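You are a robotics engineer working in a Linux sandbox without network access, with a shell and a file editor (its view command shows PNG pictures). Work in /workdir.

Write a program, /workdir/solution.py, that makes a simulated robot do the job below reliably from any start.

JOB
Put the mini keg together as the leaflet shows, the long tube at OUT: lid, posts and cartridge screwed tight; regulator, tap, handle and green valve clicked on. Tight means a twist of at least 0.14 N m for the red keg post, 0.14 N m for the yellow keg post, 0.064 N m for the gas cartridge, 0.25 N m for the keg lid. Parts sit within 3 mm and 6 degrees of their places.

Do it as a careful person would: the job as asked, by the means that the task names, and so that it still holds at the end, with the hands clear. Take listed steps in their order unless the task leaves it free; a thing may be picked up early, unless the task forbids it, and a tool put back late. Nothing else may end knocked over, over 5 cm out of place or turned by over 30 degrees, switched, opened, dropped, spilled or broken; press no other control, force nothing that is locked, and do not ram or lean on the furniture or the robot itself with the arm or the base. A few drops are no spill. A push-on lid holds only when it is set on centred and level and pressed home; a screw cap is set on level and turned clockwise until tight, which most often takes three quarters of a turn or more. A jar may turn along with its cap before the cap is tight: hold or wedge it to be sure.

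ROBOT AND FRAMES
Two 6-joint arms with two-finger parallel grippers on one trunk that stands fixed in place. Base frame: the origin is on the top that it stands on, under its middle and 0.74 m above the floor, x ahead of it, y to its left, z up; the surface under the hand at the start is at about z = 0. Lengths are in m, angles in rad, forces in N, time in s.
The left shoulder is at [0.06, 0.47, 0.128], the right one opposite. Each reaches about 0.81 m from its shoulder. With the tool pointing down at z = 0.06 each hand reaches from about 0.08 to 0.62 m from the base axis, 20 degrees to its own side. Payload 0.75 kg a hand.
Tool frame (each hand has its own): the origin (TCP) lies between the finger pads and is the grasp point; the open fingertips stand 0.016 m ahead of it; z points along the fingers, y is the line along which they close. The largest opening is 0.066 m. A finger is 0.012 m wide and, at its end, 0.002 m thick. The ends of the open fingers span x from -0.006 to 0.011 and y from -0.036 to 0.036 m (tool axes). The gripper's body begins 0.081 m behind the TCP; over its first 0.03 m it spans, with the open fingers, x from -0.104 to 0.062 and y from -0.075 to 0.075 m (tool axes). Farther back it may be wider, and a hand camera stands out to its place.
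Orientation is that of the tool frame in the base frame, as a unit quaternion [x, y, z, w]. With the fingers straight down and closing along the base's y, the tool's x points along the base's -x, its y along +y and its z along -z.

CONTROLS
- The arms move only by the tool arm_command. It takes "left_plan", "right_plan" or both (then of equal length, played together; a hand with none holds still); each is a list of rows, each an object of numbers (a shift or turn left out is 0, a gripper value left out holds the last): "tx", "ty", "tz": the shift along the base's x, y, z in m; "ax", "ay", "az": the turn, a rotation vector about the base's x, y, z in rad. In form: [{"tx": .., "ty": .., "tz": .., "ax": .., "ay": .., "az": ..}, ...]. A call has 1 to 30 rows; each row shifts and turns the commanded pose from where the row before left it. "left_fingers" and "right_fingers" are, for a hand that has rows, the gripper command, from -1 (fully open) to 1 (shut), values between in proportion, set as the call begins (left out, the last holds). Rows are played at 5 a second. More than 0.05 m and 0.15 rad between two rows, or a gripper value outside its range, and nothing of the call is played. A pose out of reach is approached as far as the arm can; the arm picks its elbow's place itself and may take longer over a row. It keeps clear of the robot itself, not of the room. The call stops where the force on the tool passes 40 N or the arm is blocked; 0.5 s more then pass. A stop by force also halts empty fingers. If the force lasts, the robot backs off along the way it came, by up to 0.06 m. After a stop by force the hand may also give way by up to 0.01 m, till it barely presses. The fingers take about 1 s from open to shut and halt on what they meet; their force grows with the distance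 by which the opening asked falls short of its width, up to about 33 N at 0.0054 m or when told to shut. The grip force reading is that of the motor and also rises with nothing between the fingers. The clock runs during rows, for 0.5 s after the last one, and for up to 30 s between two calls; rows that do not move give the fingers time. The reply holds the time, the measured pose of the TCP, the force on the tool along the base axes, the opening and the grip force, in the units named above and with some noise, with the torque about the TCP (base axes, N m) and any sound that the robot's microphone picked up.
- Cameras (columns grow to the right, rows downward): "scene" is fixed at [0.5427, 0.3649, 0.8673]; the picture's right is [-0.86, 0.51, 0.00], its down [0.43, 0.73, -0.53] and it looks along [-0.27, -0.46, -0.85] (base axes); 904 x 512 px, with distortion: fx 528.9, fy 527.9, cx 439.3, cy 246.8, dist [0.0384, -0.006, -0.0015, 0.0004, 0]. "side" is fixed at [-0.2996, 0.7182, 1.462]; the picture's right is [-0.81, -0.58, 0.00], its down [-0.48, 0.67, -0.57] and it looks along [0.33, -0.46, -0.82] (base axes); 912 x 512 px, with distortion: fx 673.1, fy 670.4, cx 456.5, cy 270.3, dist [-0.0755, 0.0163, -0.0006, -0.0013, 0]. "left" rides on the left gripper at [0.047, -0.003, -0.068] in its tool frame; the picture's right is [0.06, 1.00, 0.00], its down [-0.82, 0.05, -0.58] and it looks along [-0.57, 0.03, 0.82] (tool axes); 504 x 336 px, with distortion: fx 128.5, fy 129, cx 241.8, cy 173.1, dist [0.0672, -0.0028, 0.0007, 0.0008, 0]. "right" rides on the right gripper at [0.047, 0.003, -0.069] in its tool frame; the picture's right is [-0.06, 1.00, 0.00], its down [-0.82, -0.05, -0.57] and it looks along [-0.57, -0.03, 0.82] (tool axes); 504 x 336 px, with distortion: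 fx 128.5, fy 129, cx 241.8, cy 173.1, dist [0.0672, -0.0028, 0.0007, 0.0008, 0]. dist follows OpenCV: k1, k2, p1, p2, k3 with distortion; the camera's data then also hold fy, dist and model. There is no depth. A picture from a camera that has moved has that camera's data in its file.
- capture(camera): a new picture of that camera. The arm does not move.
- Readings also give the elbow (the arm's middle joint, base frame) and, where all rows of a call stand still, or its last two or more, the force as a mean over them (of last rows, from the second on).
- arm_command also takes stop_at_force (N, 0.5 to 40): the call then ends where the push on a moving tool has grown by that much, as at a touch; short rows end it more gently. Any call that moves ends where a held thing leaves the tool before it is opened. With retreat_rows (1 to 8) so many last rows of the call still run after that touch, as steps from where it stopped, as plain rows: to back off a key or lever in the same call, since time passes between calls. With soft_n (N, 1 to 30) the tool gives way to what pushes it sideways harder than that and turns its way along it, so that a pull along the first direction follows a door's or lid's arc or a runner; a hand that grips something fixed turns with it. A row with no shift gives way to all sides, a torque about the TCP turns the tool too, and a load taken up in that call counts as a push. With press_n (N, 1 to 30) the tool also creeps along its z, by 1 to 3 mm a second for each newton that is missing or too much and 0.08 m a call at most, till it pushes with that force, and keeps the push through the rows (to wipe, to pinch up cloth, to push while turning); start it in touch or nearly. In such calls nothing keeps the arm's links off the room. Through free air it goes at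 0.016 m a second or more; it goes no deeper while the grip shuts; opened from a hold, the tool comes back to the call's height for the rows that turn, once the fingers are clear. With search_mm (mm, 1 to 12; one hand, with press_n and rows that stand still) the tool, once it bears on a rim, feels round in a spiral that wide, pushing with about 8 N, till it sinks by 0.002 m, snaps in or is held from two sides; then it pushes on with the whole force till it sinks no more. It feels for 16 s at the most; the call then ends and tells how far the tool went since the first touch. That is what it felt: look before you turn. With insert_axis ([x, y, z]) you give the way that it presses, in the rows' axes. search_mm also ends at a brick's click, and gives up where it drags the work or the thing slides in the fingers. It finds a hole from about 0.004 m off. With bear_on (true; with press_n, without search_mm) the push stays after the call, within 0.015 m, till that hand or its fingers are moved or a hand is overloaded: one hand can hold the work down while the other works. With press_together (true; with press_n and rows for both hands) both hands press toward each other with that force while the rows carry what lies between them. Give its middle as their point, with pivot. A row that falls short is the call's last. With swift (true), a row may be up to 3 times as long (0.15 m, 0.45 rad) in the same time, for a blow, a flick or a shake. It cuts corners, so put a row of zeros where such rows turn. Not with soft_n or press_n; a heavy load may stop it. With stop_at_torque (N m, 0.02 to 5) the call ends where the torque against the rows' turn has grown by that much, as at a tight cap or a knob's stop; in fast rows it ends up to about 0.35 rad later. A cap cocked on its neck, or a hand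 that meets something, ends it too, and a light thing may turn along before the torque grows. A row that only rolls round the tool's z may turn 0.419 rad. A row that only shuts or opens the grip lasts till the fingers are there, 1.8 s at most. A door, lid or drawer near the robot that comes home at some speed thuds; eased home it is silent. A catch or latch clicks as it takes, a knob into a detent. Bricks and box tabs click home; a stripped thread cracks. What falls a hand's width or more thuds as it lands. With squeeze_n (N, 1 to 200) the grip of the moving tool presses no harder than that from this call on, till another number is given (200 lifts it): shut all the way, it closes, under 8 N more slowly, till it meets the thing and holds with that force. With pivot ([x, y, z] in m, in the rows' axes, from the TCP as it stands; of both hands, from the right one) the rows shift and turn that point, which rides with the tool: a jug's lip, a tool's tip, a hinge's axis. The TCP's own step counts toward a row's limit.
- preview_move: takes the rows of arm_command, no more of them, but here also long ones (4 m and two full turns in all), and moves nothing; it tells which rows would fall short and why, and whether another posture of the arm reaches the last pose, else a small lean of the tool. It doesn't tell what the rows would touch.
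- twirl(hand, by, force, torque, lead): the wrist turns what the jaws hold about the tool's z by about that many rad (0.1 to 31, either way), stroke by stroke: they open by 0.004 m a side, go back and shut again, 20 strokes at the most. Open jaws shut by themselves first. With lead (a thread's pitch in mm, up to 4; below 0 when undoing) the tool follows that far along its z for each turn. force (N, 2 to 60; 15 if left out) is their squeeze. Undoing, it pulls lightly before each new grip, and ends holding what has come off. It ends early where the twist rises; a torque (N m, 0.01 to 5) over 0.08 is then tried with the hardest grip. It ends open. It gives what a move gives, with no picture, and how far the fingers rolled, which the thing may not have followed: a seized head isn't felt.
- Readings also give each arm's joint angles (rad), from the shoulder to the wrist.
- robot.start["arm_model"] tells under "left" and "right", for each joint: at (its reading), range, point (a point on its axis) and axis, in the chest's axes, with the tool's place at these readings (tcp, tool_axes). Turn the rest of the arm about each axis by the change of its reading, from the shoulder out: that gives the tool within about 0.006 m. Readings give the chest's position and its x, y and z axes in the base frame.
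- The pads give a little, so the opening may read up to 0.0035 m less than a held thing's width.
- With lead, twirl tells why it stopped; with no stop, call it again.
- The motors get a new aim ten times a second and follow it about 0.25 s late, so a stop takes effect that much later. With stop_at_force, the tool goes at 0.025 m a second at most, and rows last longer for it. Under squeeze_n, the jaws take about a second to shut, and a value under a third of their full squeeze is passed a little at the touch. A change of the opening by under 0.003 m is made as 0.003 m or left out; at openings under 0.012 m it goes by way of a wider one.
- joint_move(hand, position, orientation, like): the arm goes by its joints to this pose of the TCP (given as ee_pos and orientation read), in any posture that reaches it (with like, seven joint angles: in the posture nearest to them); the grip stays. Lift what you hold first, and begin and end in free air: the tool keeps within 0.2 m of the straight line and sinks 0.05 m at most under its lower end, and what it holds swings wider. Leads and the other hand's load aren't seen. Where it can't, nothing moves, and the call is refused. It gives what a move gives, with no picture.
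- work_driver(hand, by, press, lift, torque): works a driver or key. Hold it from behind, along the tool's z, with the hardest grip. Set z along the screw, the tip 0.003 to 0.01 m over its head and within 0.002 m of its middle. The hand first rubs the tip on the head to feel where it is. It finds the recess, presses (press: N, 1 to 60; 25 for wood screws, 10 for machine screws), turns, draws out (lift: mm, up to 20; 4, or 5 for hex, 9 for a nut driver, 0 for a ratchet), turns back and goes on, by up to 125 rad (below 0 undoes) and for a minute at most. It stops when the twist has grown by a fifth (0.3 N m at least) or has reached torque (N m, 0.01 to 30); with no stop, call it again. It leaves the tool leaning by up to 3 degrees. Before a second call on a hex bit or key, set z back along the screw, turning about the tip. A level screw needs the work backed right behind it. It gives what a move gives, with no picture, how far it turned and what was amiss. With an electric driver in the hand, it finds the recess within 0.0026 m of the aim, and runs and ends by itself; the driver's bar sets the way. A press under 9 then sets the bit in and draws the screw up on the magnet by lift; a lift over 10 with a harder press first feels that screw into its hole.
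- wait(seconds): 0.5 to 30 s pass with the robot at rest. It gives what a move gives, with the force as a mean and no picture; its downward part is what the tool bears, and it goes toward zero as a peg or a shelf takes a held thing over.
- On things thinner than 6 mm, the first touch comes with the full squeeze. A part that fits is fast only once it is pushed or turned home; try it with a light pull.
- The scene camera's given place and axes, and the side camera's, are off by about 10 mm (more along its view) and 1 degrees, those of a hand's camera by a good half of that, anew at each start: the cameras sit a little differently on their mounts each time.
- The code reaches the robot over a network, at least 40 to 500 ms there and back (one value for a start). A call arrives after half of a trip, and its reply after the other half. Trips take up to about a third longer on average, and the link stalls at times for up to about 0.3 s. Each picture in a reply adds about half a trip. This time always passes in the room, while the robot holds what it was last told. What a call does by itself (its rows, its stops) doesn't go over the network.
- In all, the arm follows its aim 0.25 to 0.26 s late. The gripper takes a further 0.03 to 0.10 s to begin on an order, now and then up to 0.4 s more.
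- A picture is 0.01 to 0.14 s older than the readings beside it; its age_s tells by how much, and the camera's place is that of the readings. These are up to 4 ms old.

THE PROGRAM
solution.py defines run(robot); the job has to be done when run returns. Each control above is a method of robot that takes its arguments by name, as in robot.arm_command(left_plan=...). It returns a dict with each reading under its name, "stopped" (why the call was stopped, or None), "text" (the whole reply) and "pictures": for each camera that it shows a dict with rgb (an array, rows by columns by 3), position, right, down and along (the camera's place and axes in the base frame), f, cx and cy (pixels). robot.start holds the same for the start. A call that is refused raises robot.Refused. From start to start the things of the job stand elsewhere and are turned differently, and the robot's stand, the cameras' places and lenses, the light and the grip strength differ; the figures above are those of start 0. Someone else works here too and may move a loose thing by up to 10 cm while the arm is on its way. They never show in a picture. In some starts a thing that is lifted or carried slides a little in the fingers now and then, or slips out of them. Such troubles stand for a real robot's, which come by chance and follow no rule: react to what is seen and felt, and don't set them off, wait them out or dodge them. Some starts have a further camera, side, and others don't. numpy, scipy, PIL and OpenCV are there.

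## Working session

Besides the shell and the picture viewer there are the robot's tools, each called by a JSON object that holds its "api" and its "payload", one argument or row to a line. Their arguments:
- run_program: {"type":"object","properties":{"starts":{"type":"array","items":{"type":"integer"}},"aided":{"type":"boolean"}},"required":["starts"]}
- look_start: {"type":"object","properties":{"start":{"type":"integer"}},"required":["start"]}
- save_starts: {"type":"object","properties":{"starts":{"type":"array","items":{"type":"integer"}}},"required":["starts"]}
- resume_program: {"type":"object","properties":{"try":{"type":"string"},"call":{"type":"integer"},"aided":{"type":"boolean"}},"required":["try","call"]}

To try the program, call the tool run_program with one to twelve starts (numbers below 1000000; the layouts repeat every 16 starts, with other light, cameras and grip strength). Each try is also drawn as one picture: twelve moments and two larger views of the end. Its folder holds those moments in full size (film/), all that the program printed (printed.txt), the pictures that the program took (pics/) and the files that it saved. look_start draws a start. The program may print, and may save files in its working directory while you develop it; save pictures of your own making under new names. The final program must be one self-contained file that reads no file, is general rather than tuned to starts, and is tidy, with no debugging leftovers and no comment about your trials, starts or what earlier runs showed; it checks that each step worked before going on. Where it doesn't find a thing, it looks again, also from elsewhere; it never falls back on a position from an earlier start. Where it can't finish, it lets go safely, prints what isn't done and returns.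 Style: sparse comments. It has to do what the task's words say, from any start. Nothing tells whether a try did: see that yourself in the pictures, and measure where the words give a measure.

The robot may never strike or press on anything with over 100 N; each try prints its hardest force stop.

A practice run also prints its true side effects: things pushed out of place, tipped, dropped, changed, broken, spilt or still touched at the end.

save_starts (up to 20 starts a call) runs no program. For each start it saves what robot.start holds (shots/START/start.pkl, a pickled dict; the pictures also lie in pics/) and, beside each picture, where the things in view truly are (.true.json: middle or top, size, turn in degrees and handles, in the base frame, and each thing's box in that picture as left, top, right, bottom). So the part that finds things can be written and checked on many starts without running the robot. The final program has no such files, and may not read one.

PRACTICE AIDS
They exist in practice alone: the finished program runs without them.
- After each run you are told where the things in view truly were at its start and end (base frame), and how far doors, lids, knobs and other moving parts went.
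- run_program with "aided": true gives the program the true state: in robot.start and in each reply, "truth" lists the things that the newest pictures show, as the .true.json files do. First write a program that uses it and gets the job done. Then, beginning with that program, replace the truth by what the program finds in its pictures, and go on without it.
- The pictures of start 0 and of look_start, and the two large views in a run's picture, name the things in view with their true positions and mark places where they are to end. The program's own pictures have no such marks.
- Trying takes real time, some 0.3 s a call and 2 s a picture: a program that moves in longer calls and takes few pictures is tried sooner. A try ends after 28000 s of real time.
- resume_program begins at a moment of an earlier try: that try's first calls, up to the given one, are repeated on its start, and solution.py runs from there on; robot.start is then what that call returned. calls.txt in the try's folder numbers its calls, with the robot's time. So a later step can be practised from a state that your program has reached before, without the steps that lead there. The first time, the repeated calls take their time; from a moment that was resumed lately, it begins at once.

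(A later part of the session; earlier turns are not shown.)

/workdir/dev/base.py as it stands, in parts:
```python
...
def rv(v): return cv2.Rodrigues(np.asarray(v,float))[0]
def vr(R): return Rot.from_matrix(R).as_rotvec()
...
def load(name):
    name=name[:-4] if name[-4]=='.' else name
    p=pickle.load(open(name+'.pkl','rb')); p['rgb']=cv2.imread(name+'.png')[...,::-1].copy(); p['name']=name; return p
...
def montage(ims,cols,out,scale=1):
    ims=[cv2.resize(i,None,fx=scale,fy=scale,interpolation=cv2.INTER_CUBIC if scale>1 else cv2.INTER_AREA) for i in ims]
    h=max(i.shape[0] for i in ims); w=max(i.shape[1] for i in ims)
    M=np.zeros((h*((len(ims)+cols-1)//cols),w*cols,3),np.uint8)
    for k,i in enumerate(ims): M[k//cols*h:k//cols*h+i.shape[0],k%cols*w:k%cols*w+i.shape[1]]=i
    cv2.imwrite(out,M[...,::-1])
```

View /workdir/tmp/a.png

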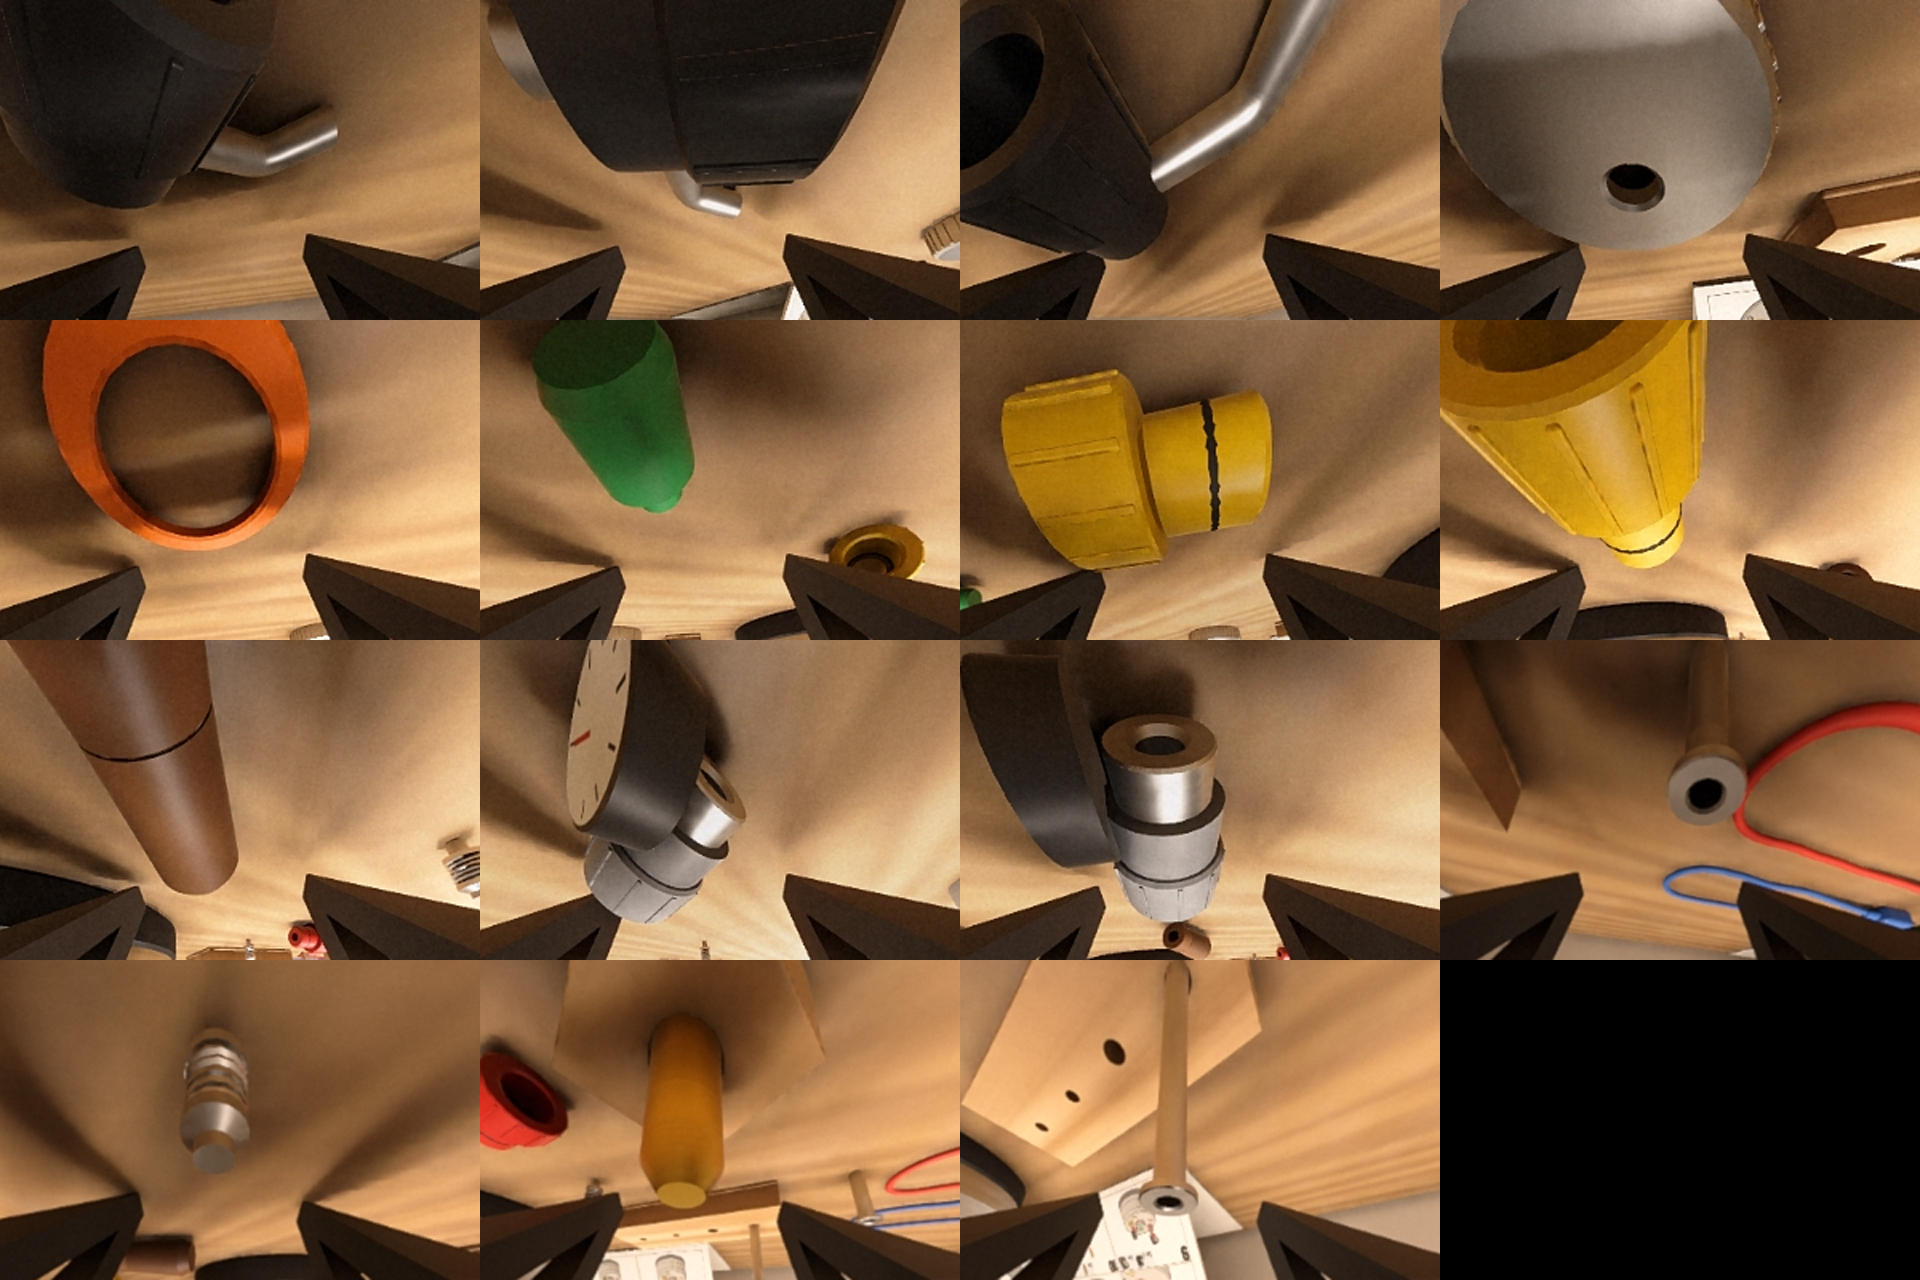

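View /workdir/tmp/b.png

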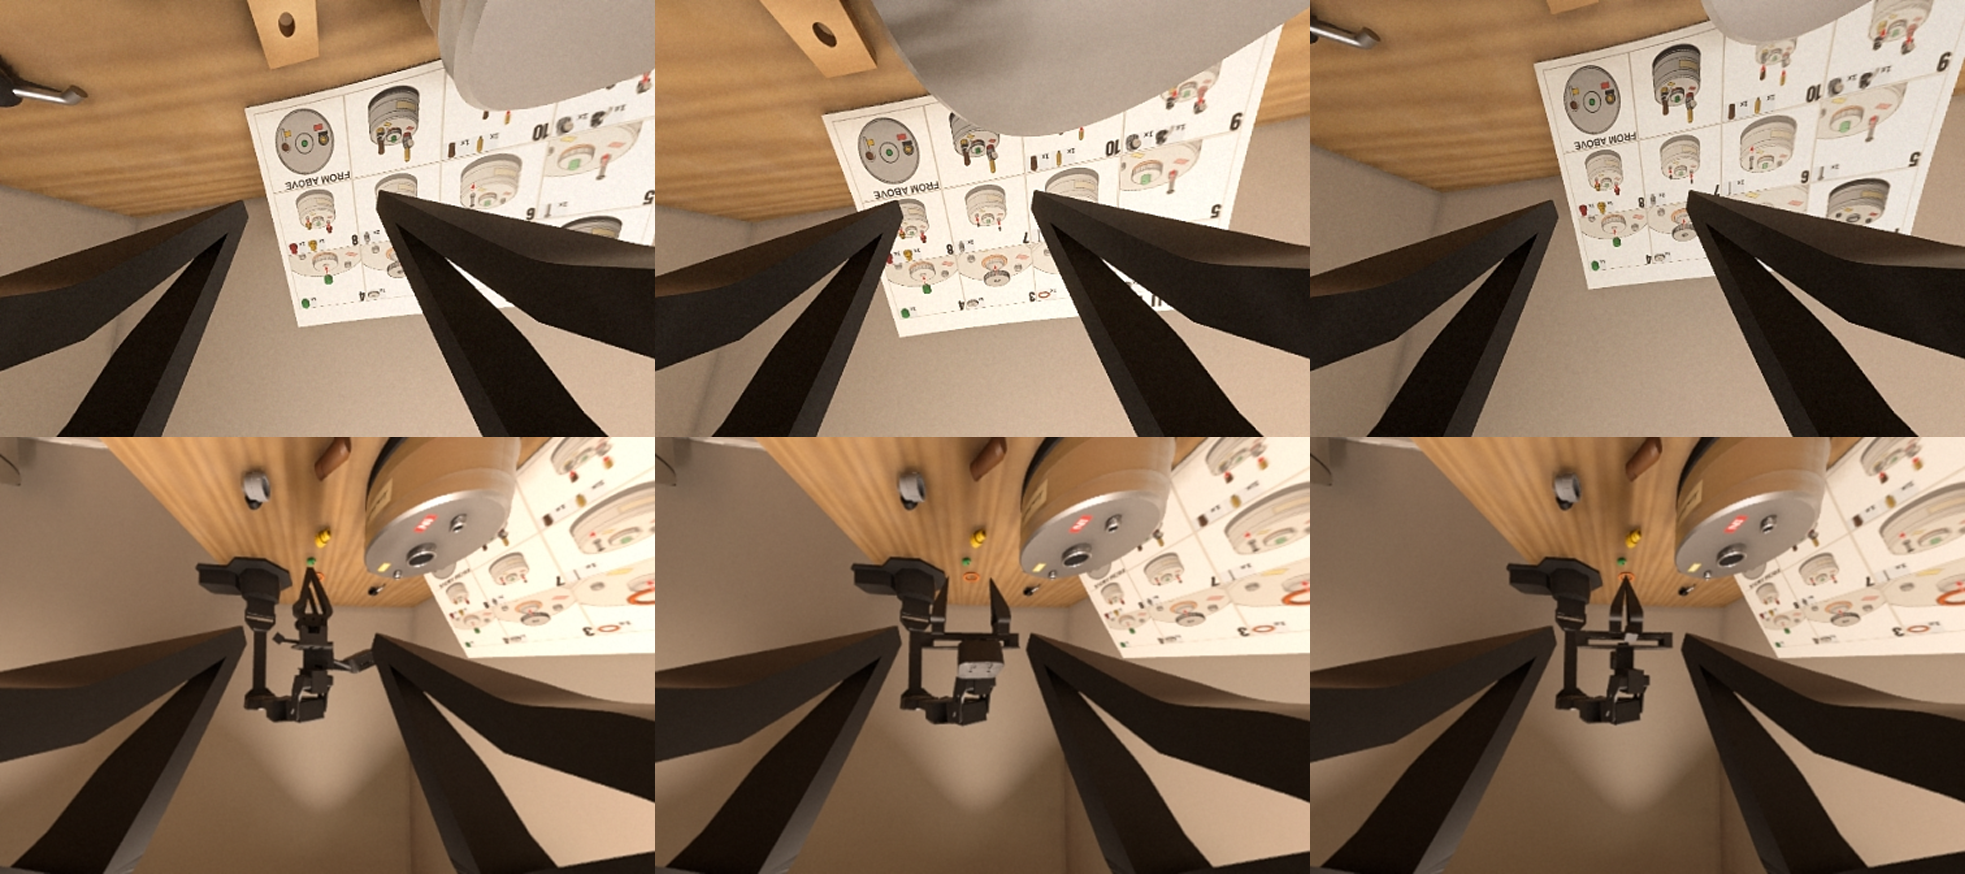

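```bash
cd /workdir && cat > dev/vis.py <<'E'
from base import *
from scipy.optimize import least_squares
from scipy import ndimage as ndi
def T_(R=np.eye(3),p=(0,0,0)):
    T=np.eye(4); T[:3,:3]=R; T[:3,3]=p; return T
def inv(T): return T_(T[:3,:3].T,-T[:3,:3].T@T[:3,3])
def ap(T,P): return np.asarray(P)@T[:3,:3].T+T[:3,3]
def exp6(x): return T_(rv(x[3:6]),x[:3])
def log6(T): return np.r_[T[:3,3],vr(T[:3,:3])]
class View:
    def __init__(s,p):
        s.p=p; s.rgb=p['rgb']; s.f=np.array([p['f'],p.get('fy',p['f'])]); s.c=np.array([p['cx'],p['cy']]); s.d=np.array(p.get('dist',[0]*5),float)
        s.T=T_(Rot.from_matrix(np.array([p['right'],p['down'],p['along']]).T).as_matrix(),p['position'])
        s.h,s.w=s.rgb.shape[:2]
    def pc(s,Q):
        z=np.maximum(Q[...,2],1e-4); x=np.clip(Q[...,0]/z,-2.6,2.6); y=np.clip(Q[...,1]/z,-2.6,2.6); r=x*x+y*y; k1,k2,p1,p2,k3=s.d
        k=1+r*(k1+r*(k2+r*k3))
        return np.stack([x*k+2*p1*x*y+p2*(r+2*x*x),y*k+p1*(r+2*y*y)+2*p2*x*y],-1)*s.f+s.c
    def proj(s,P,T=None): return s.pc(ap(inv(s.T if T is None else T),P))
    def rayc(s,uv):
        uv=np.asarray(uv,float); t=(uv-s.c)/s.f; x=t.copy()
        for _ in range(25):
            x=x+0.8*(t-(s.pc(np.concatenate([x,np.ones(x.shape[:-1]+(1,))],-1))-s.c)/s.f)
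        return np.concatenate([x,np.ones(x.shape[:-1]+(1,))],-1)
    def onplane(s,uv,z,T=None):
        T=s.T if T is None else T; d=s.rayc(uv)@T[:3,:3].T; return T[:3,3]+d*((z-T[2,3])/d[...,2])[...,None]
    def sample(s,uv,img=None):
        uv=np.asarray(uv,np.float32); return cv2.remap(s.rgb if img is None else img,uv[...,0],uv[...,1],cv2.INTER_CUBIC)
    def ortho(s,c,half,n=500,T=None):
        a=np.linspace(-half,half,n); X,Y=np.meshgrid(a,-a); P=np.stack([X,Y,0*X],-1)+c
        return s.sample(s.proj(P,T))
def circle(c,r,n=48,R=np.eye(3)):
    a=np.arange(n)*2*np.pi/n; return np.array(c)+r*(np.stack([np.cos(a),np.sin(a),0*a],1)@R.T)
def overlay(v,uvs,scale=3,box=None,cols=None):
    im=cv2.resize(v.rgb,None,fx=scale,fy=scale,interpolation=cv2.INTER_CUBIC)
    for k,uv in enumerate(uvs):
        col=(cols or [(0,255,0),(255,0,255),(0,255,255),(255,255,0)])[k%(len(cols) if cols else 4)]
        for u in np.asarray(uv).reshape(-1,2): cv2.circle(im,tuple(np.round(((u+.5)*scale-.5)*16).astype(int)),12,col,-1,cv2.LINE_AA,4)
    if box is not None:
        x0,y0,x1,y1=[int(b*scale) for b in box]; im=cv2.copyMakeBorder(im,600,600,600,600,0)[y0+600:y1+600,x0+600:x1+600]
    return im
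E
cat > tmp/a.py <<'E'
import sys,glob; sys.path.insert(0,'dev')
from vis import *
fs=sorted(glob.glob('runs/004_start1/my/*.png'))
K=T_(rv([0,0,np.radians(-97)]),[.416,-.153,0])
out=[]
for i in (1,13,11,12):
    v=View(load(fs[i]))
    cs=[circle([0,0,.114],.08),circle([0,0,.126],.014),circle([.055,0,.124],.004,16),circle([-.055,0,.124],.004,16),circle([0,0,.0],.088)]
    out.append(overlay(v,[v.proj(ap(K,c)) for c in cs],3.6,(110,0,380,200)))
montage(out,2,'tmp/a.png')
E
python3 tmp/a.py
```

```text
(no output)
```

View /workdir/tmp/a.png

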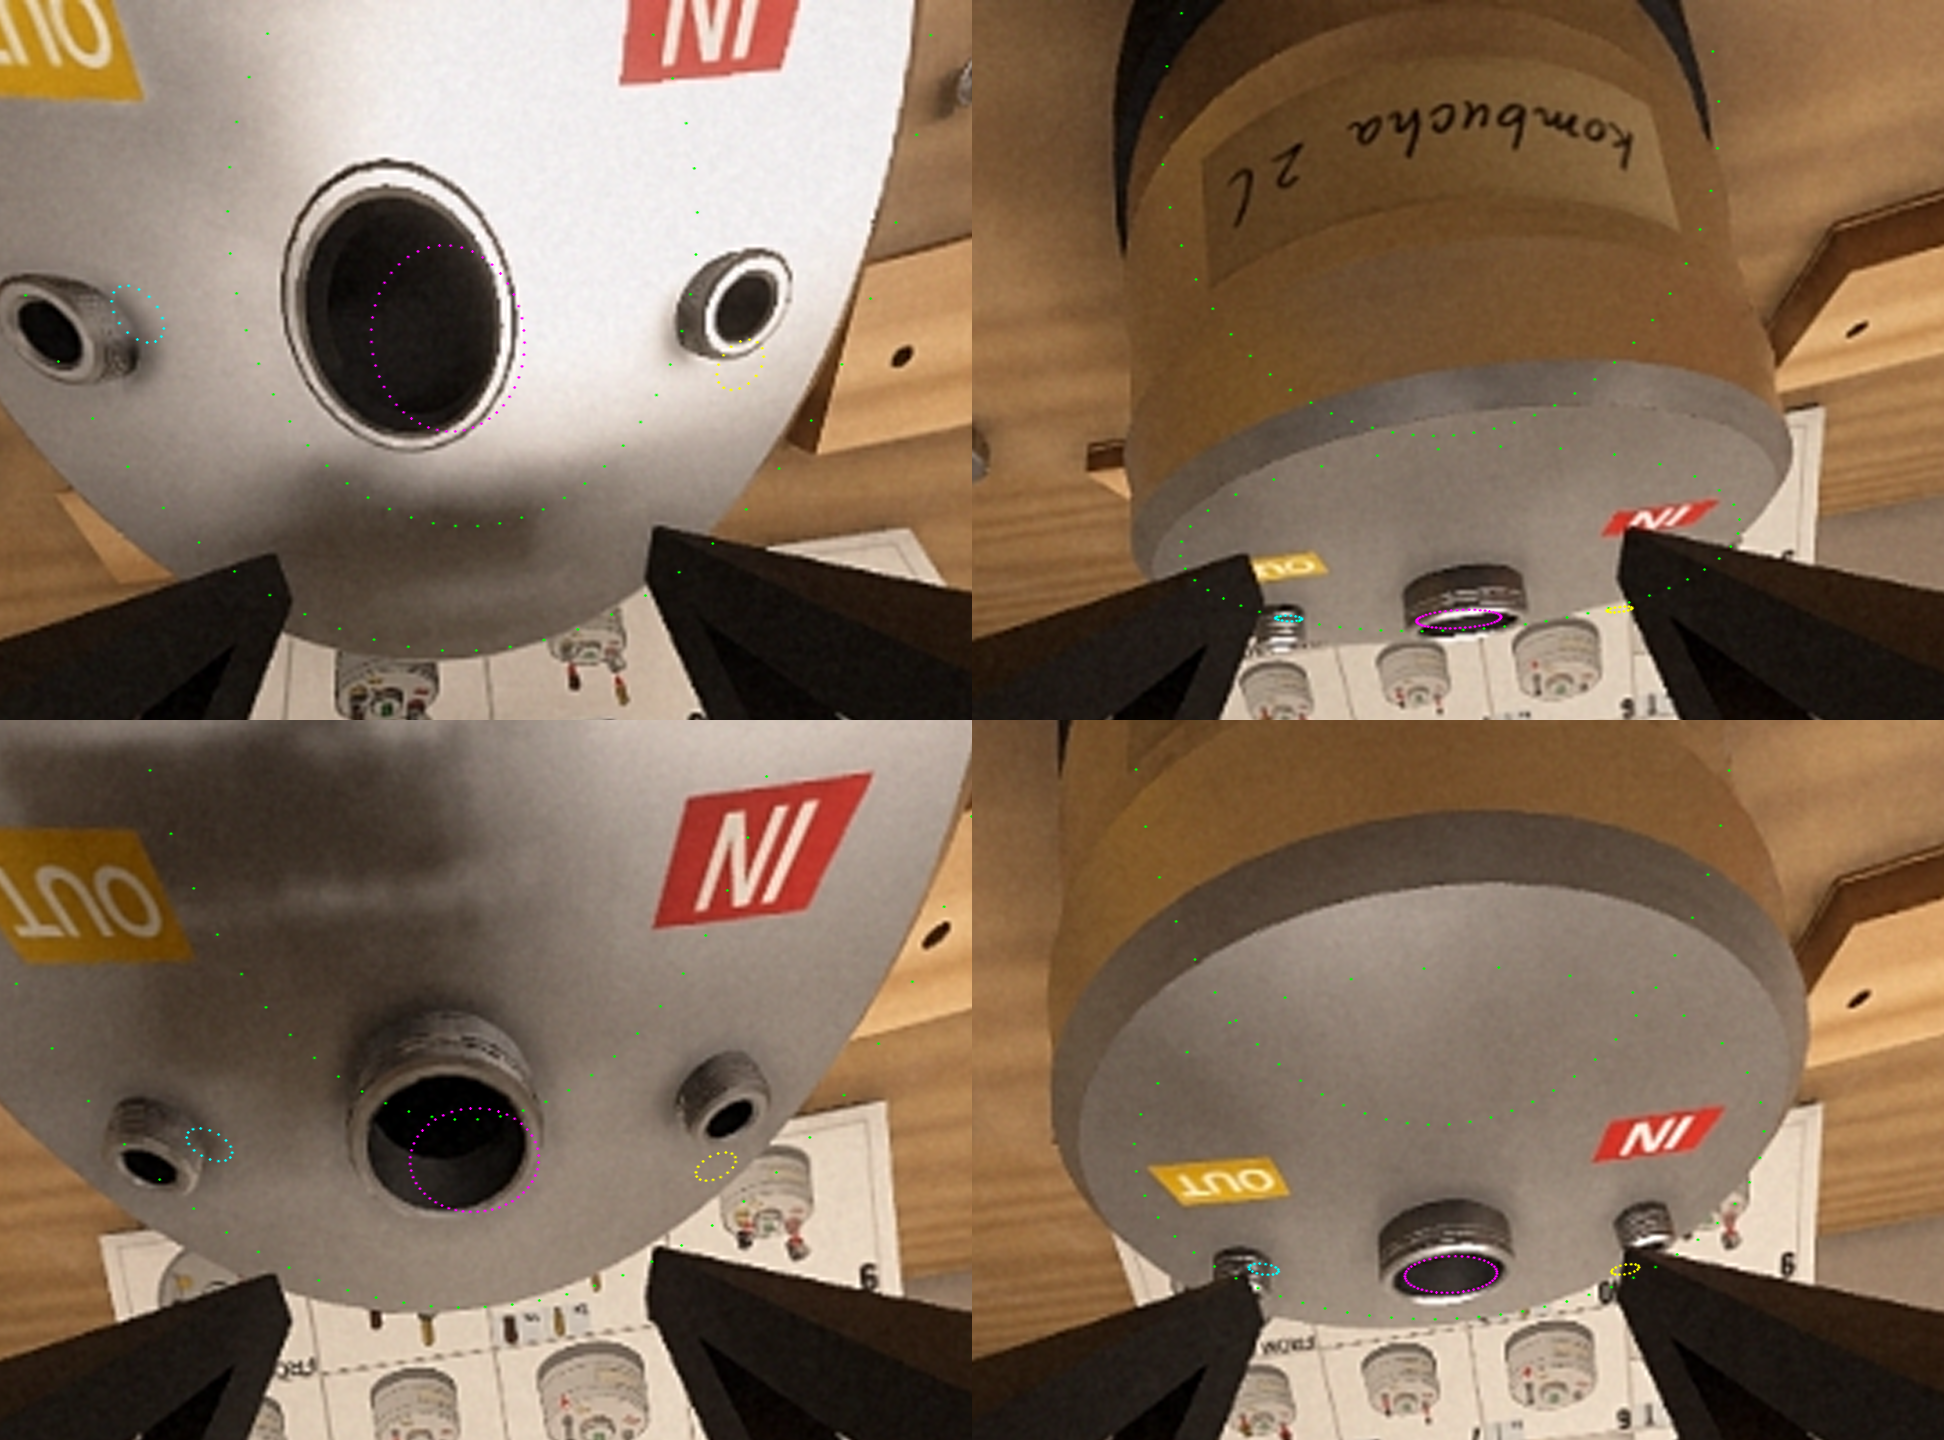

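```bash
cd /workdir && cat > dev/lathe.py <<'E'
from vis import *
class Lathe:
    """profile in mm, walked with the solid on the left (outer wall upward); quiet: vertex indices that give no edge"""
    def __init__(s,prof,T=np.eye(4),quiet=(),name=''):
        s.v=np.array(prof,float)*1e-3; s.T=T; s.quiet=set(quiet); s.name=name
        d=np.diff(s.v,axis=0); s.len=np.linalg.norm(d,axis=1); s.n=np.stack([d[:,1],-d[:,0]],1)/s.len[:,None]
    def edges(s,C,step,plan=None):
        """returns plan rows (i, frac, theta, kind) of possibly visible edge points"""
        c=ap(inv(s.T),C); rho=np.hypot(c[0],c[1]); phi=np.arctan2(c[1],c[0]); out=[]
        off=(s.n*s.v[:-1]).sum(1)-s.n[:,1]*c[2]
        for i in range(len(s.v)):
            if s.v[i,0]<2e-4 or i in s.quiet: continue
            m=int(np.clip(2*np.pi*s.v[i,0]/step,10,160)); th=np.arange(m)*2*np.pi/m
            a,b=max(i-1,0),min(i,len(s.n)-1)
            fa=s.n[a,0]*rho*np.cos(th-phi)>off[a]; fb=s.n[b,0]*rho*np.cos(th-phi)>off[b]
            convex=s.n[a,0]*s.n[b,1]-s.n[a,1]*s.n[b,0]>=0
            ok=(fa|fb) if convex else (fa&fb)
            out.append(np.stack([np.full(m,i),np.zeros(m),th,(fa!=fb)*1.],1)[ok])
        for i in range(len(s.n)):
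            den=s.n[i,0]*rho
            if abs(den)<1e-9 or abs(off[i]/den)>=1 or s.n[i,0]<0 or s.len[i]<step*.7: continue
            m=int(max(1,s.len[i]/step))
            for sg in (1,-1): out.append(np.stack([np.full(m,i),(np.arange(m)+.5)/m,np.full(m,phi+sg*np.arccos(off[i]/den)),np.full(m,2.)],1))
        return np.concatenate(out) if out else np.zeros((0,4))
    def points(s,E):
        i=E[:,0].astype(int); j=np.minimum(i+1,len(s.v)-1); d=s.v[j]-s.v[i]; rz=s.v[i]+d*E[:,1:2]; c,sn=np.cos(E[:,2]),np.sin(E[:,2])
        P=np.stack([rz[:,0]*c,rz[:,0]*sn,rz[:,1]],1)
        t=np.where(E[:,3:4]==2,np.stack([d[:,0]*c,d[:,0]*sn,d[:,1]],1),np.stack([-sn,c,0*c],1)); t/=np.linalg.norm(t,axis=1)[:,None]+1e-12
        return ap(s.T,P),t@s.T[:3,:3].T
    def hit(s,C,D):
        """first hit along C+t*D: t (inf if none), face"""
        Ti=inv(s.T); c=ap(Ti,C); d=D@Ti[:3,:3].T
        r0,z0=s.v[:-1].T; r1,z1=s.v[1:].T; dz=z1-z0; flat=np.abs(dz)<1e-7
        with np.errstate(all='ignore'):
            k=np.where(flat,0,(r1-r0)/np.where(flat,1,dz)); e=r0+k*(c[2]-z0); g=k*d[:,2:3]
            dd=(d[:,0]**2+d[:,1]**2)[:,None]; cd=(c[0]*d[:,0]+c[1]*d[:,1])[:,None]; cc=c[0]**2+c[1]**2
            A=dd-g*g; B=cd-e*g; q=np.sqrt(B*B-A*(cc-e*e)); best=np.full(A.shape,np.inf)
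            for t in ((-B-q)/A,(-B+q)/A):
                u=(c[2]+t*d[:,2:3]-z0)/dz; best=np.where((u>=0)&(u<=1)&(t>0)&~flat&(t<best),t,best)
            t=(z0-c[2])/d[:,2:3]; rr=np.sqrt(cc+2*t*cd+t*t*dd)
            best=np.where(flat&(t>0)&(rr>=np.minimum(r0,r1))&(rr<=np.maximum(r0,r1)),t,best)
        return best.min(1),best.argmin(1)
class Poly:
    def __init__(s,pts,name=''): s.v=np.array(pts,float)*1e-3; s.name=name
    def edges(s,C,step):
        out=[]
        for i in range(len(s.v)):
            m=int(max(2,np.linalg.norm(s.v[(i+1)%len(s.v)]-s.v[i])/step)); out.append(np.stack([np.full(m,i),(np.arange(m)+1)/(m+1),np.zeros(m),np.ones(m)],1))
        return np.concatenate(out)
    def points(s,E):
        i=E[:,0].astype(int); d=s.v[(i+1)%len(s.v)]-s.v[i]; return s.v[i]+d*E[:,1:2],d/np.linalg.norm(d,axis=1)[:,None]
    def hit(s,C,D): return np.full(len(D),np.inf),np.zeros(len(D),int)
def visible_edges(v,bodies,Tcm,step_px=2.5,mask=None,occl=()):
    """Tcm: model -> camera"""
    C=inv(Tcm)[:3,3]; out=[]
    for k,b in enumerate(bodies):
        ref=b.T[:3,3]+b.T[:3,2]*b.v[:,1].mean() if isinstance(b,Lathe) else b.v.mean(0)
        E=b.edges(C,step_px*max(np.linalg.norm(C-ref),.03)/v.f[0])
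        if not len(E): out.append(E); continue
        P,t=b.points(E); Q=ap(Tcm,P); uv=v.pc(Q)
        ok=(Q[:,2]>.005)&(uv[:,0]>4)&(uv[:,0]<v.w-5)&(uv[:,1]>4)&(uv[:,1]<v.h-5)
        if mask is not None: ok&=~mask[np.clip(uv[:,1].round().astype(int),0,v.h-1),np.clip(uv[:,0].round().astype(int),0,v.w-1)]
        dist=np.linalg.norm(P-C,axis=1)
        for o in list(bodies)+list(occl): ok&=o.hit(C,(P-C)/dist[:,None])[0]>dist-6e-4
        out.append(E[ok])
    return out
def gather(bodies,Es):
    r=[b.points(E) for b,E in zip(bodies,Es) if len(E)]
    return np.concatenate([a for a,_ in r]),np.concatenate([a for _,a in r])
def normals(v,P,t,Tcm):
    uv=v.pc(ap(Tcm,P)); d=v.pc(ap(Tcm,P+t*1e-4))-uv; d/=np.linalg.norm(d,axis=1)[:,None]+1e-12
    return uv,np.stack([-d[:,1],d[:,0]],1)
def grads(v):
    if not hasattr(v,'G'):
        I=cv2.GaussianBlur(v.rgb.astype(np.float32),(0,0),.6); Y=I.mean(2,keepdims=True)
        F=np.concatenate([Y/40,(I[...,:1]-I[...,2:])/40,(I[...,1:2]-(I[...,:1]+I[...,2:])/2)/30],2)
        v.G=(cv2.Scharr(F,-1,1,0)/32,cv2.Scharr(F,-1,0,1)/32)
    return v.G
def strength(v,uv,n,reach,st=.25):
    s=np.arange(-reach,reach+.01,st); X=uv[:,None]+s[None,:,None]*n[:,None]; gx,gy=grads(v)
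    a,b=v.sample(X,gx),v.sample(X,gy)
    gn=np.linalg.norm(a*n[:,None,:1]+b*n[:,None,1:],axis=2); gt=np.linalg.norm(a*n[:,None,1:]-b*n[:,None,:1],axis=2)
    return s,np.maximum(gn-.7*gt,0)
def measure(v,uv,n,reach):
    s,g=strength(v,uv,n,reach+.5)
    pk=np.zeros_like(g); pk[:,1:-1]=np.where((g[:,1:-1]>=g[:,:-2])&(g[:,1:-1]>g[:,2:]),g[:,1:-1],0)
    k=np.clip((pk*np.exp(-.5*(s/(reach*.7))**2)).argmax(1),1,len(s)-2); r=np.arange(len(k))
    a,b,c=g[r,k-1],g[r,k],g[r,k+1]; o=s[k]+(s[1]-s[0])*np.clip(.5*(a-c)/np.minimum(a-2*b+c,-1e-9),-.5,.5)
    return o,pk[r,k]
def finger_mask(v):
    Y=cv2.GaussianBlur(v.rgb.max(2),(0,0),1); m=(Y<62).astype(np.uint8); m[:135]=0
    m=cv2.morphologyEx(m,cv2.MORPH_OPEN,np.ones((3,3))); n,l=cv2.connectedComponents(m); keep=np.unique(l[-1]); m=np.isin(l,keep[keep>0])
    return cv2.dilate(m.astype(np.uint8),np.ones((9,9)))>0
def fit_pose(v,bodies,Tcm,reaches=(6,4,3,2,1.5,1.5),mask=None,sig=(.01,.1),centre=(0,0,0)):
    T0=Tcm; x=np.zeros(6); S=T_(p=centre); f=lambda x: T0@S@exp6(x)@inv(S); W=np.diag(1/np.repeat(sig,3)**2)
    for reach in reaches:
        T=f(x); Es=visible_edges(v,bodies,T,mask=mask); P,t=gather(bodies,Es); uv,n=normals(v,P,t,T); o,g=measure(v,uv,n,reach)
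        w0=np.clip(g/.25,0,1)**2
        J=np.stack([((v.pc(ap(f(x+d),P))-uv)*n).sum(1)/1e-5 for d in np.eye(6)*1e-5],1); dx=np.zeros(6)
        for it in range(6):
            r=o-J@dx; w=w0/(1+(r/(reach*.3))**2); H=J.T@(J*w[:,None])*.3+W; dx=np.linalg.solve(H,J.T@(w*o)*.3-W@x)
        x=x+dx
    return f(x),dict(uv=uv,n=n,o=o,g=g,r=o-J@dx,w=w,cov=np.linalg.inv(H))
def coarse(v,bodies,Tcm,span=16,mask=None,rots=(0,),scales=(1,)):
    Es=visible_edges(v,bodies,Tcm,mask=mask); P,t=gather(bodies,Es); best=(-1,Tcm); gx,gy=grads(v)
    c=ap(Tcm,P).mean(0)
    for ro in rots:
      for sc in scales:
        T=T_(p=c*(sc-1))@Tcm@T_(rv([0,0,ro])); uv,n=normals(v,P,t,T); a=np.arange(-span,span+1,1.); S=np.stack(np.meshgrid(a,a),-1).reshape(-1,2)
        X=np.round(uv[None]+S[:,None]).astype(int); X[...,0]=np.clip(X[...,0],0,v.w-1); X[...,1]=np.clip(X[...,1],0,v.h-1)
        g=np.minimum(np.linalg.norm(gx[X[...,1],X[...,0]]*n[:,:1]+gy[X[...,1],X[...,0]]*n[:,1:],axis=2),.5).mean(1); k=g.argmax()
        if g[k]>best[0]: best=(g[k],T_(p=np.r_[S[k]/v.f*c[2]*sc,0])@T)
    return best[1]
E
cat > tmp/a.py <<'E'
import sys,glob; sys.path.insert(0,'dev')
from lathe import *
fs=sorted(glob.glob('runs/004_start1/my/*.png'))
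K=T_(rv([0,0,np.radians(-97)]),[.416,-.153,0])
G=dict(R2=85,z2=106,R1=80,z1=112,rn=15.5,Rn=19,a=60,rs=4.7,Rs=8,zs=124,zf=16,lx=48,ly=-38,lw=14,lh=8,ox=48,oy=-38,ow=14)
def keg(g):
    rect=lambda x,y,w,h:Poly([[x-w,y-h,g['z1']],[x+w,y-h,g['z1']],[x+w,y+h,g['z1']],[x-w,y+h,g['z1']]])
    stub=lambda s:Lathe([(g['Rs'],g['z1']),(g['Rs'],g['zs']),(g['rs'],g['zs']),(g['rs'],90)],T_(p=[s*g['a']*1e-3,0,0]),quiet=(0,3))
    return [Lathe([(0,0),(88,0),(88,g['zf']),(g['R2'],g['zf']+.01),(g['R2'],g['z2']),(g['R1'],g['z1']),(g['Rn'],g['z1']),(g['Rn'],126),(g['rn'],126),(g['rn'],60)],quiet=(6,9,3)),stub(1),stub(-1),rect(-g['lx'],g['ly'],g['lw'],g['lh']),rect(g['ox'],g['oy'],g['ow'],g['lh'])]
if __name__=='__main__':
  out=[]
  for i in (0,1,2,13,11,12):
    v=View(load(fs[i])); B=keg(G); m=finger_mask(v)
    T=coarse(v,B[:3],inv(v.T)@K,mask=m,rots=np.radians([0,3,6,9]),scales=(.9,.94,.97,1))
    T,r=fit_pose(v,B[:3],T,mask=m,centre=(0,0,.11))
    print(i,log6(inv(v.T)@K@inv(T)))
    P,t=gather(B,visible_edges(v,B,T,mask=m))
    out.append(overlay(v,[v.pc(ap(T,P))],2.4,(110,0,380,200)))
  montage(out,3,'tmp/a.png')
E
python3 tmp/a.py
```

```text
0 [ 0.0049  0.0015  0.011   0.0192 -0.0366  0.115 ]
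1 [ 0.0041 -0.0011  0.01    0.0085 -0.0304  0.1061]
2 [ 0.0062  0.0019  0.0114  0.0287 -0.0396  0.0971]
13 [ 0.0298 -0.0075  0.0044 -0.0256 -0.1221 -0.0089]
11 [-0.0008 -0.0041  0.0087 -0.0037  0.0471  0.0533]
12 [-0.0067 -0.0002  0.0125  0.025   0.0432  0.0782]
```

View /workdir/tmp/a.png

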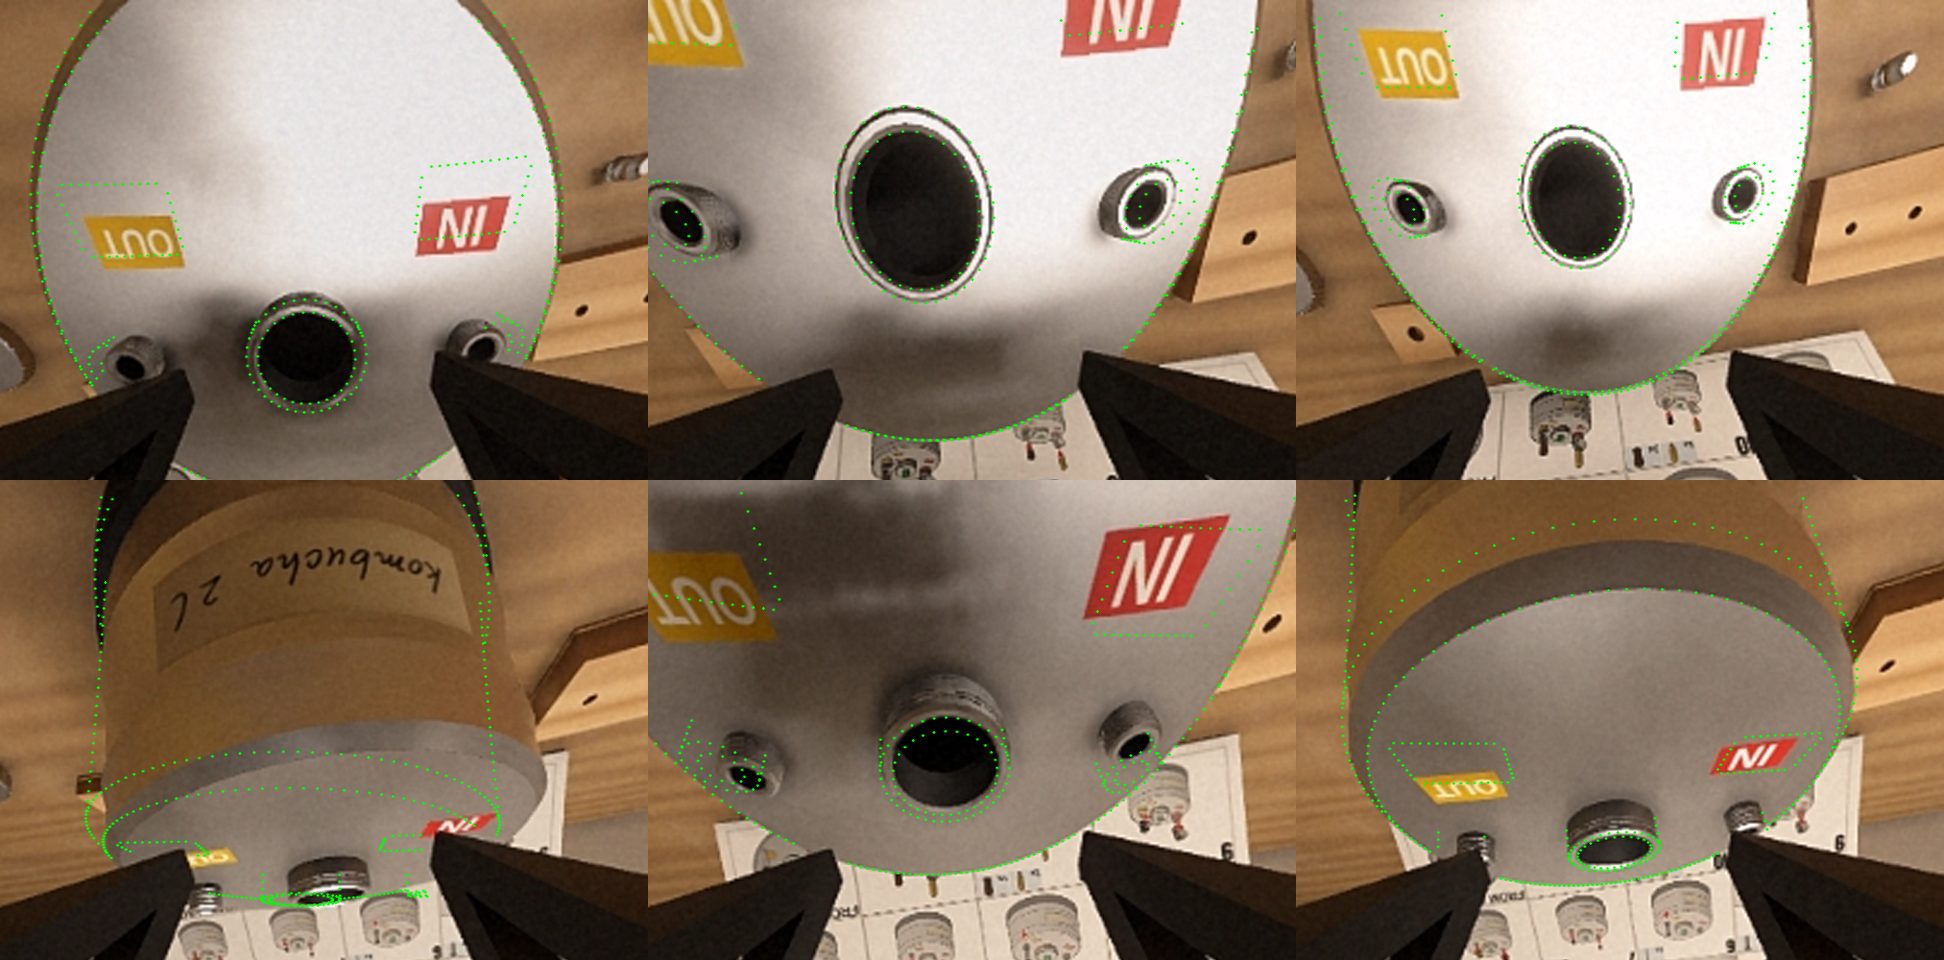

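```bash
cd /workdir && cat >> dev/lathe.py <<'E'
def bundle(vs,Ts,make,G,free,reaches,masks,sig=(.01,.1),centre=(0,0,0),gs=3.):
    G=dict(G); G0=dict(G); S=T_(p=centre); nf=len(free); Ts=list(Ts); W=1/np.repeat(sig,3)**2
    for reach in reaches:
        B=make(G); Bd=[make({**G,k:G[k]+.02}) for k in free]; rows=[]; O=[]; W0=[]
        for i,(v,T) in enumerate(zip(vs,Ts)):
            Es=visible_edges(v,B,T,mask=masks[i]); P,t=gather(B,Es); uv,n=normals(v,P,t,T); o,g=measure(v,uv,n,reach)
            J=np.zeros((len(P),nf+6*len(vs)))
            for k in range(nf): J[:,k]=((v.pc(ap(T,gather(Bd[k],Es)[0]))-uv)*n).sum(1)/.02
            for k,d in enumerate(np.eye(6)*1e-5): J[:,nf+6*i+k]=((v.pc(ap(T@S@exp6(d)@inv(S),P))-uv)*n).sum(1)/1e-5
            rows.append(J); O.append(o); W0.append(np.clip(g/.25,0,1)**2)
        J=np.concatenate(rows); o=np.concatenate(O); w0=np.concatenate(W0); dx=np.zeros(J.shape[1])
        Pr=np.r_[np.full(nf,1/gs**2),np.tile(W,len(vs))]; x0=np.r_[[G[k]-G0[k] for k in free],np.zeros(6*len(vs))]
        for it in range(6):
            r=o-J@dx; w=w0/(1+(r/(reach*.3))**2); H=J.T@(J*w[:,None])+np.diag(Pr); dx=np.linalg.solve(H,J.T@(w*o)-Pr*x0)
        for k,key in enumerate(free): G[key]+=dx[k]
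        Ts=[T@S@exp6(dx[nf+6*i:nf+6*i+6])@inv(S) for i,T in enumerate(Ts)]
    r=o-J@dx; print('rms',np.sqrt((w*r*r).sum()/w.sum()),'w',w.mean()); print({k:round(float(G[k]),2) for k in G})
    return G,Ts
def show(vs,Ts,B,out,cols=3,scale=2.4,box=(110,0,380,200),masks=None):
    ims=[]
    for i,(v,T) in enumerate(zip(vs,Ts)):
        P,t=gather(B,visible_edges(v,B,T,mask=masks[i] if masks else None)); uv=v.pc(ap(T,P)); b=box
        if np.isscalar(box): c=(uv.min(0)+uv.max(0))/2; b=np.r_[c-box,c+box].round()
        ims.append(overlay(v,[uv],scale,b))
    montage(ims,cols,out)
E
cat > tmp/b.py <<'E'
import sys,glob; sys.path.insert(0,'dev'); sys.path.insert(0,'tmp')
from a import *
G.update(a=57.5,ly=-31,oy=-31,lx=45,ox=45,lw=12.5,ow=12.5,R2=84,z2=108,R1=80,z1=113,Rs=7.5,rs=4.5,rn=16)
vs=[View(load(f)) for f in fs]; ms=[finger_mask(v) for v in vs]; Ts=[]
B=keg(G)
for v,m in zip(vs,ms):
    T0=inv(v.T)@K@T_(rv([0,0,.09]),[0,0,.008])
    T=coarse(v,B,T0,mask=m,rots=np.radians([-2,0,2]),scales=(.96,.98,1,1.02,1.04))
    T,r=fit_pose(v,B,T,mask=m,centre=(0,0,.11)); Ts.append(T)
G,Ts=bundle(vs,Ts,keg,G,[k for k in G if k not in('R1',)],(4,3,3,2,2,1.5,1.5,1.5),ms,centre=(0,0,.11))
for v,T in zip(vs,Ts): E=K@inv(T); print((E[:3,3]-v.T[:3,3])*1e3,np.degrees(vr(E[:3,:3]@v.T[:3,:3].T)).round(2))
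i=[0,1,5,11,12,13]
show([vs[k] for k in i],[Ts[k] for k in i],keg(G),'tmp/a.png',masks=[ms[k] for k in i])
pickle.dump((G,Ts),open('tmp/keg.pkl','wb'))
E
python3 tmp/b.py
```

```text
rms 0.3334054106506455 w 0.5290266436314905
{'R2': 83.07, 'z2': 105.99, 'R1': 80.0, 'z1': 113.34, 'rn': 16.2, 'Rn': 18.52, 'a': 57.53, 'rs': 4.52, 'Rs': 6.73, 'zs': 123.54, 'zf': 16.82, 'lx': 46.52, 'ly': -32.95, 'lw': 11.63, 'lh': 6.3, 'ox': 46.58, 'oy': -33.09, 'ow': 11.67}
[ 6.1128  4.4318 -7.4513] [ 2.    0.36 -6.08]
[ 6.519   5.1264 -7.9048] [ 1.5   0.84 -5.95]
[ 7.5663  4.1386 -9.0056] [ 1.74  1.13 -5.81]
[11.7532  3.3103 -9.1293] [ 2.04  1.89 -5.71]
[-1.1309  5.4181 -9.1649] [ 2.16  0.4  -6.49]
[-5.0456  4.5939 -9.3836] [ 1.5   0.6  -6.18]
[ -1.4133   2.2612 -11.1911] [ 2.14  1.93 -5.62]
[ -7.3362  -1.8297 -10.2323] [ 2.08  0.87 -6.12]
[-5.11    3.5009 -9.9778] [ 2.18  0.69 -6.12]
[ 6.4847  4.6631 -7.5413] [ 1.91  0.38 -6.07]
[ 7.7841 -3.9985 -7.5132] [ 1.94  0.18 -5.87]
[ -1.6439   4.6745 -11.3022] [ 2.23 -3.14 -0.53]
[ 6.7746 -0.8518 -9.8684] [ 2.67 -1.55  1.04]
[ 5.629  27.7734 -9.5312] [ 1.47 -0.83 -9.19]
[10.0302  4.846  -5.2339] [ 2.14  1.64 -6.23]
```

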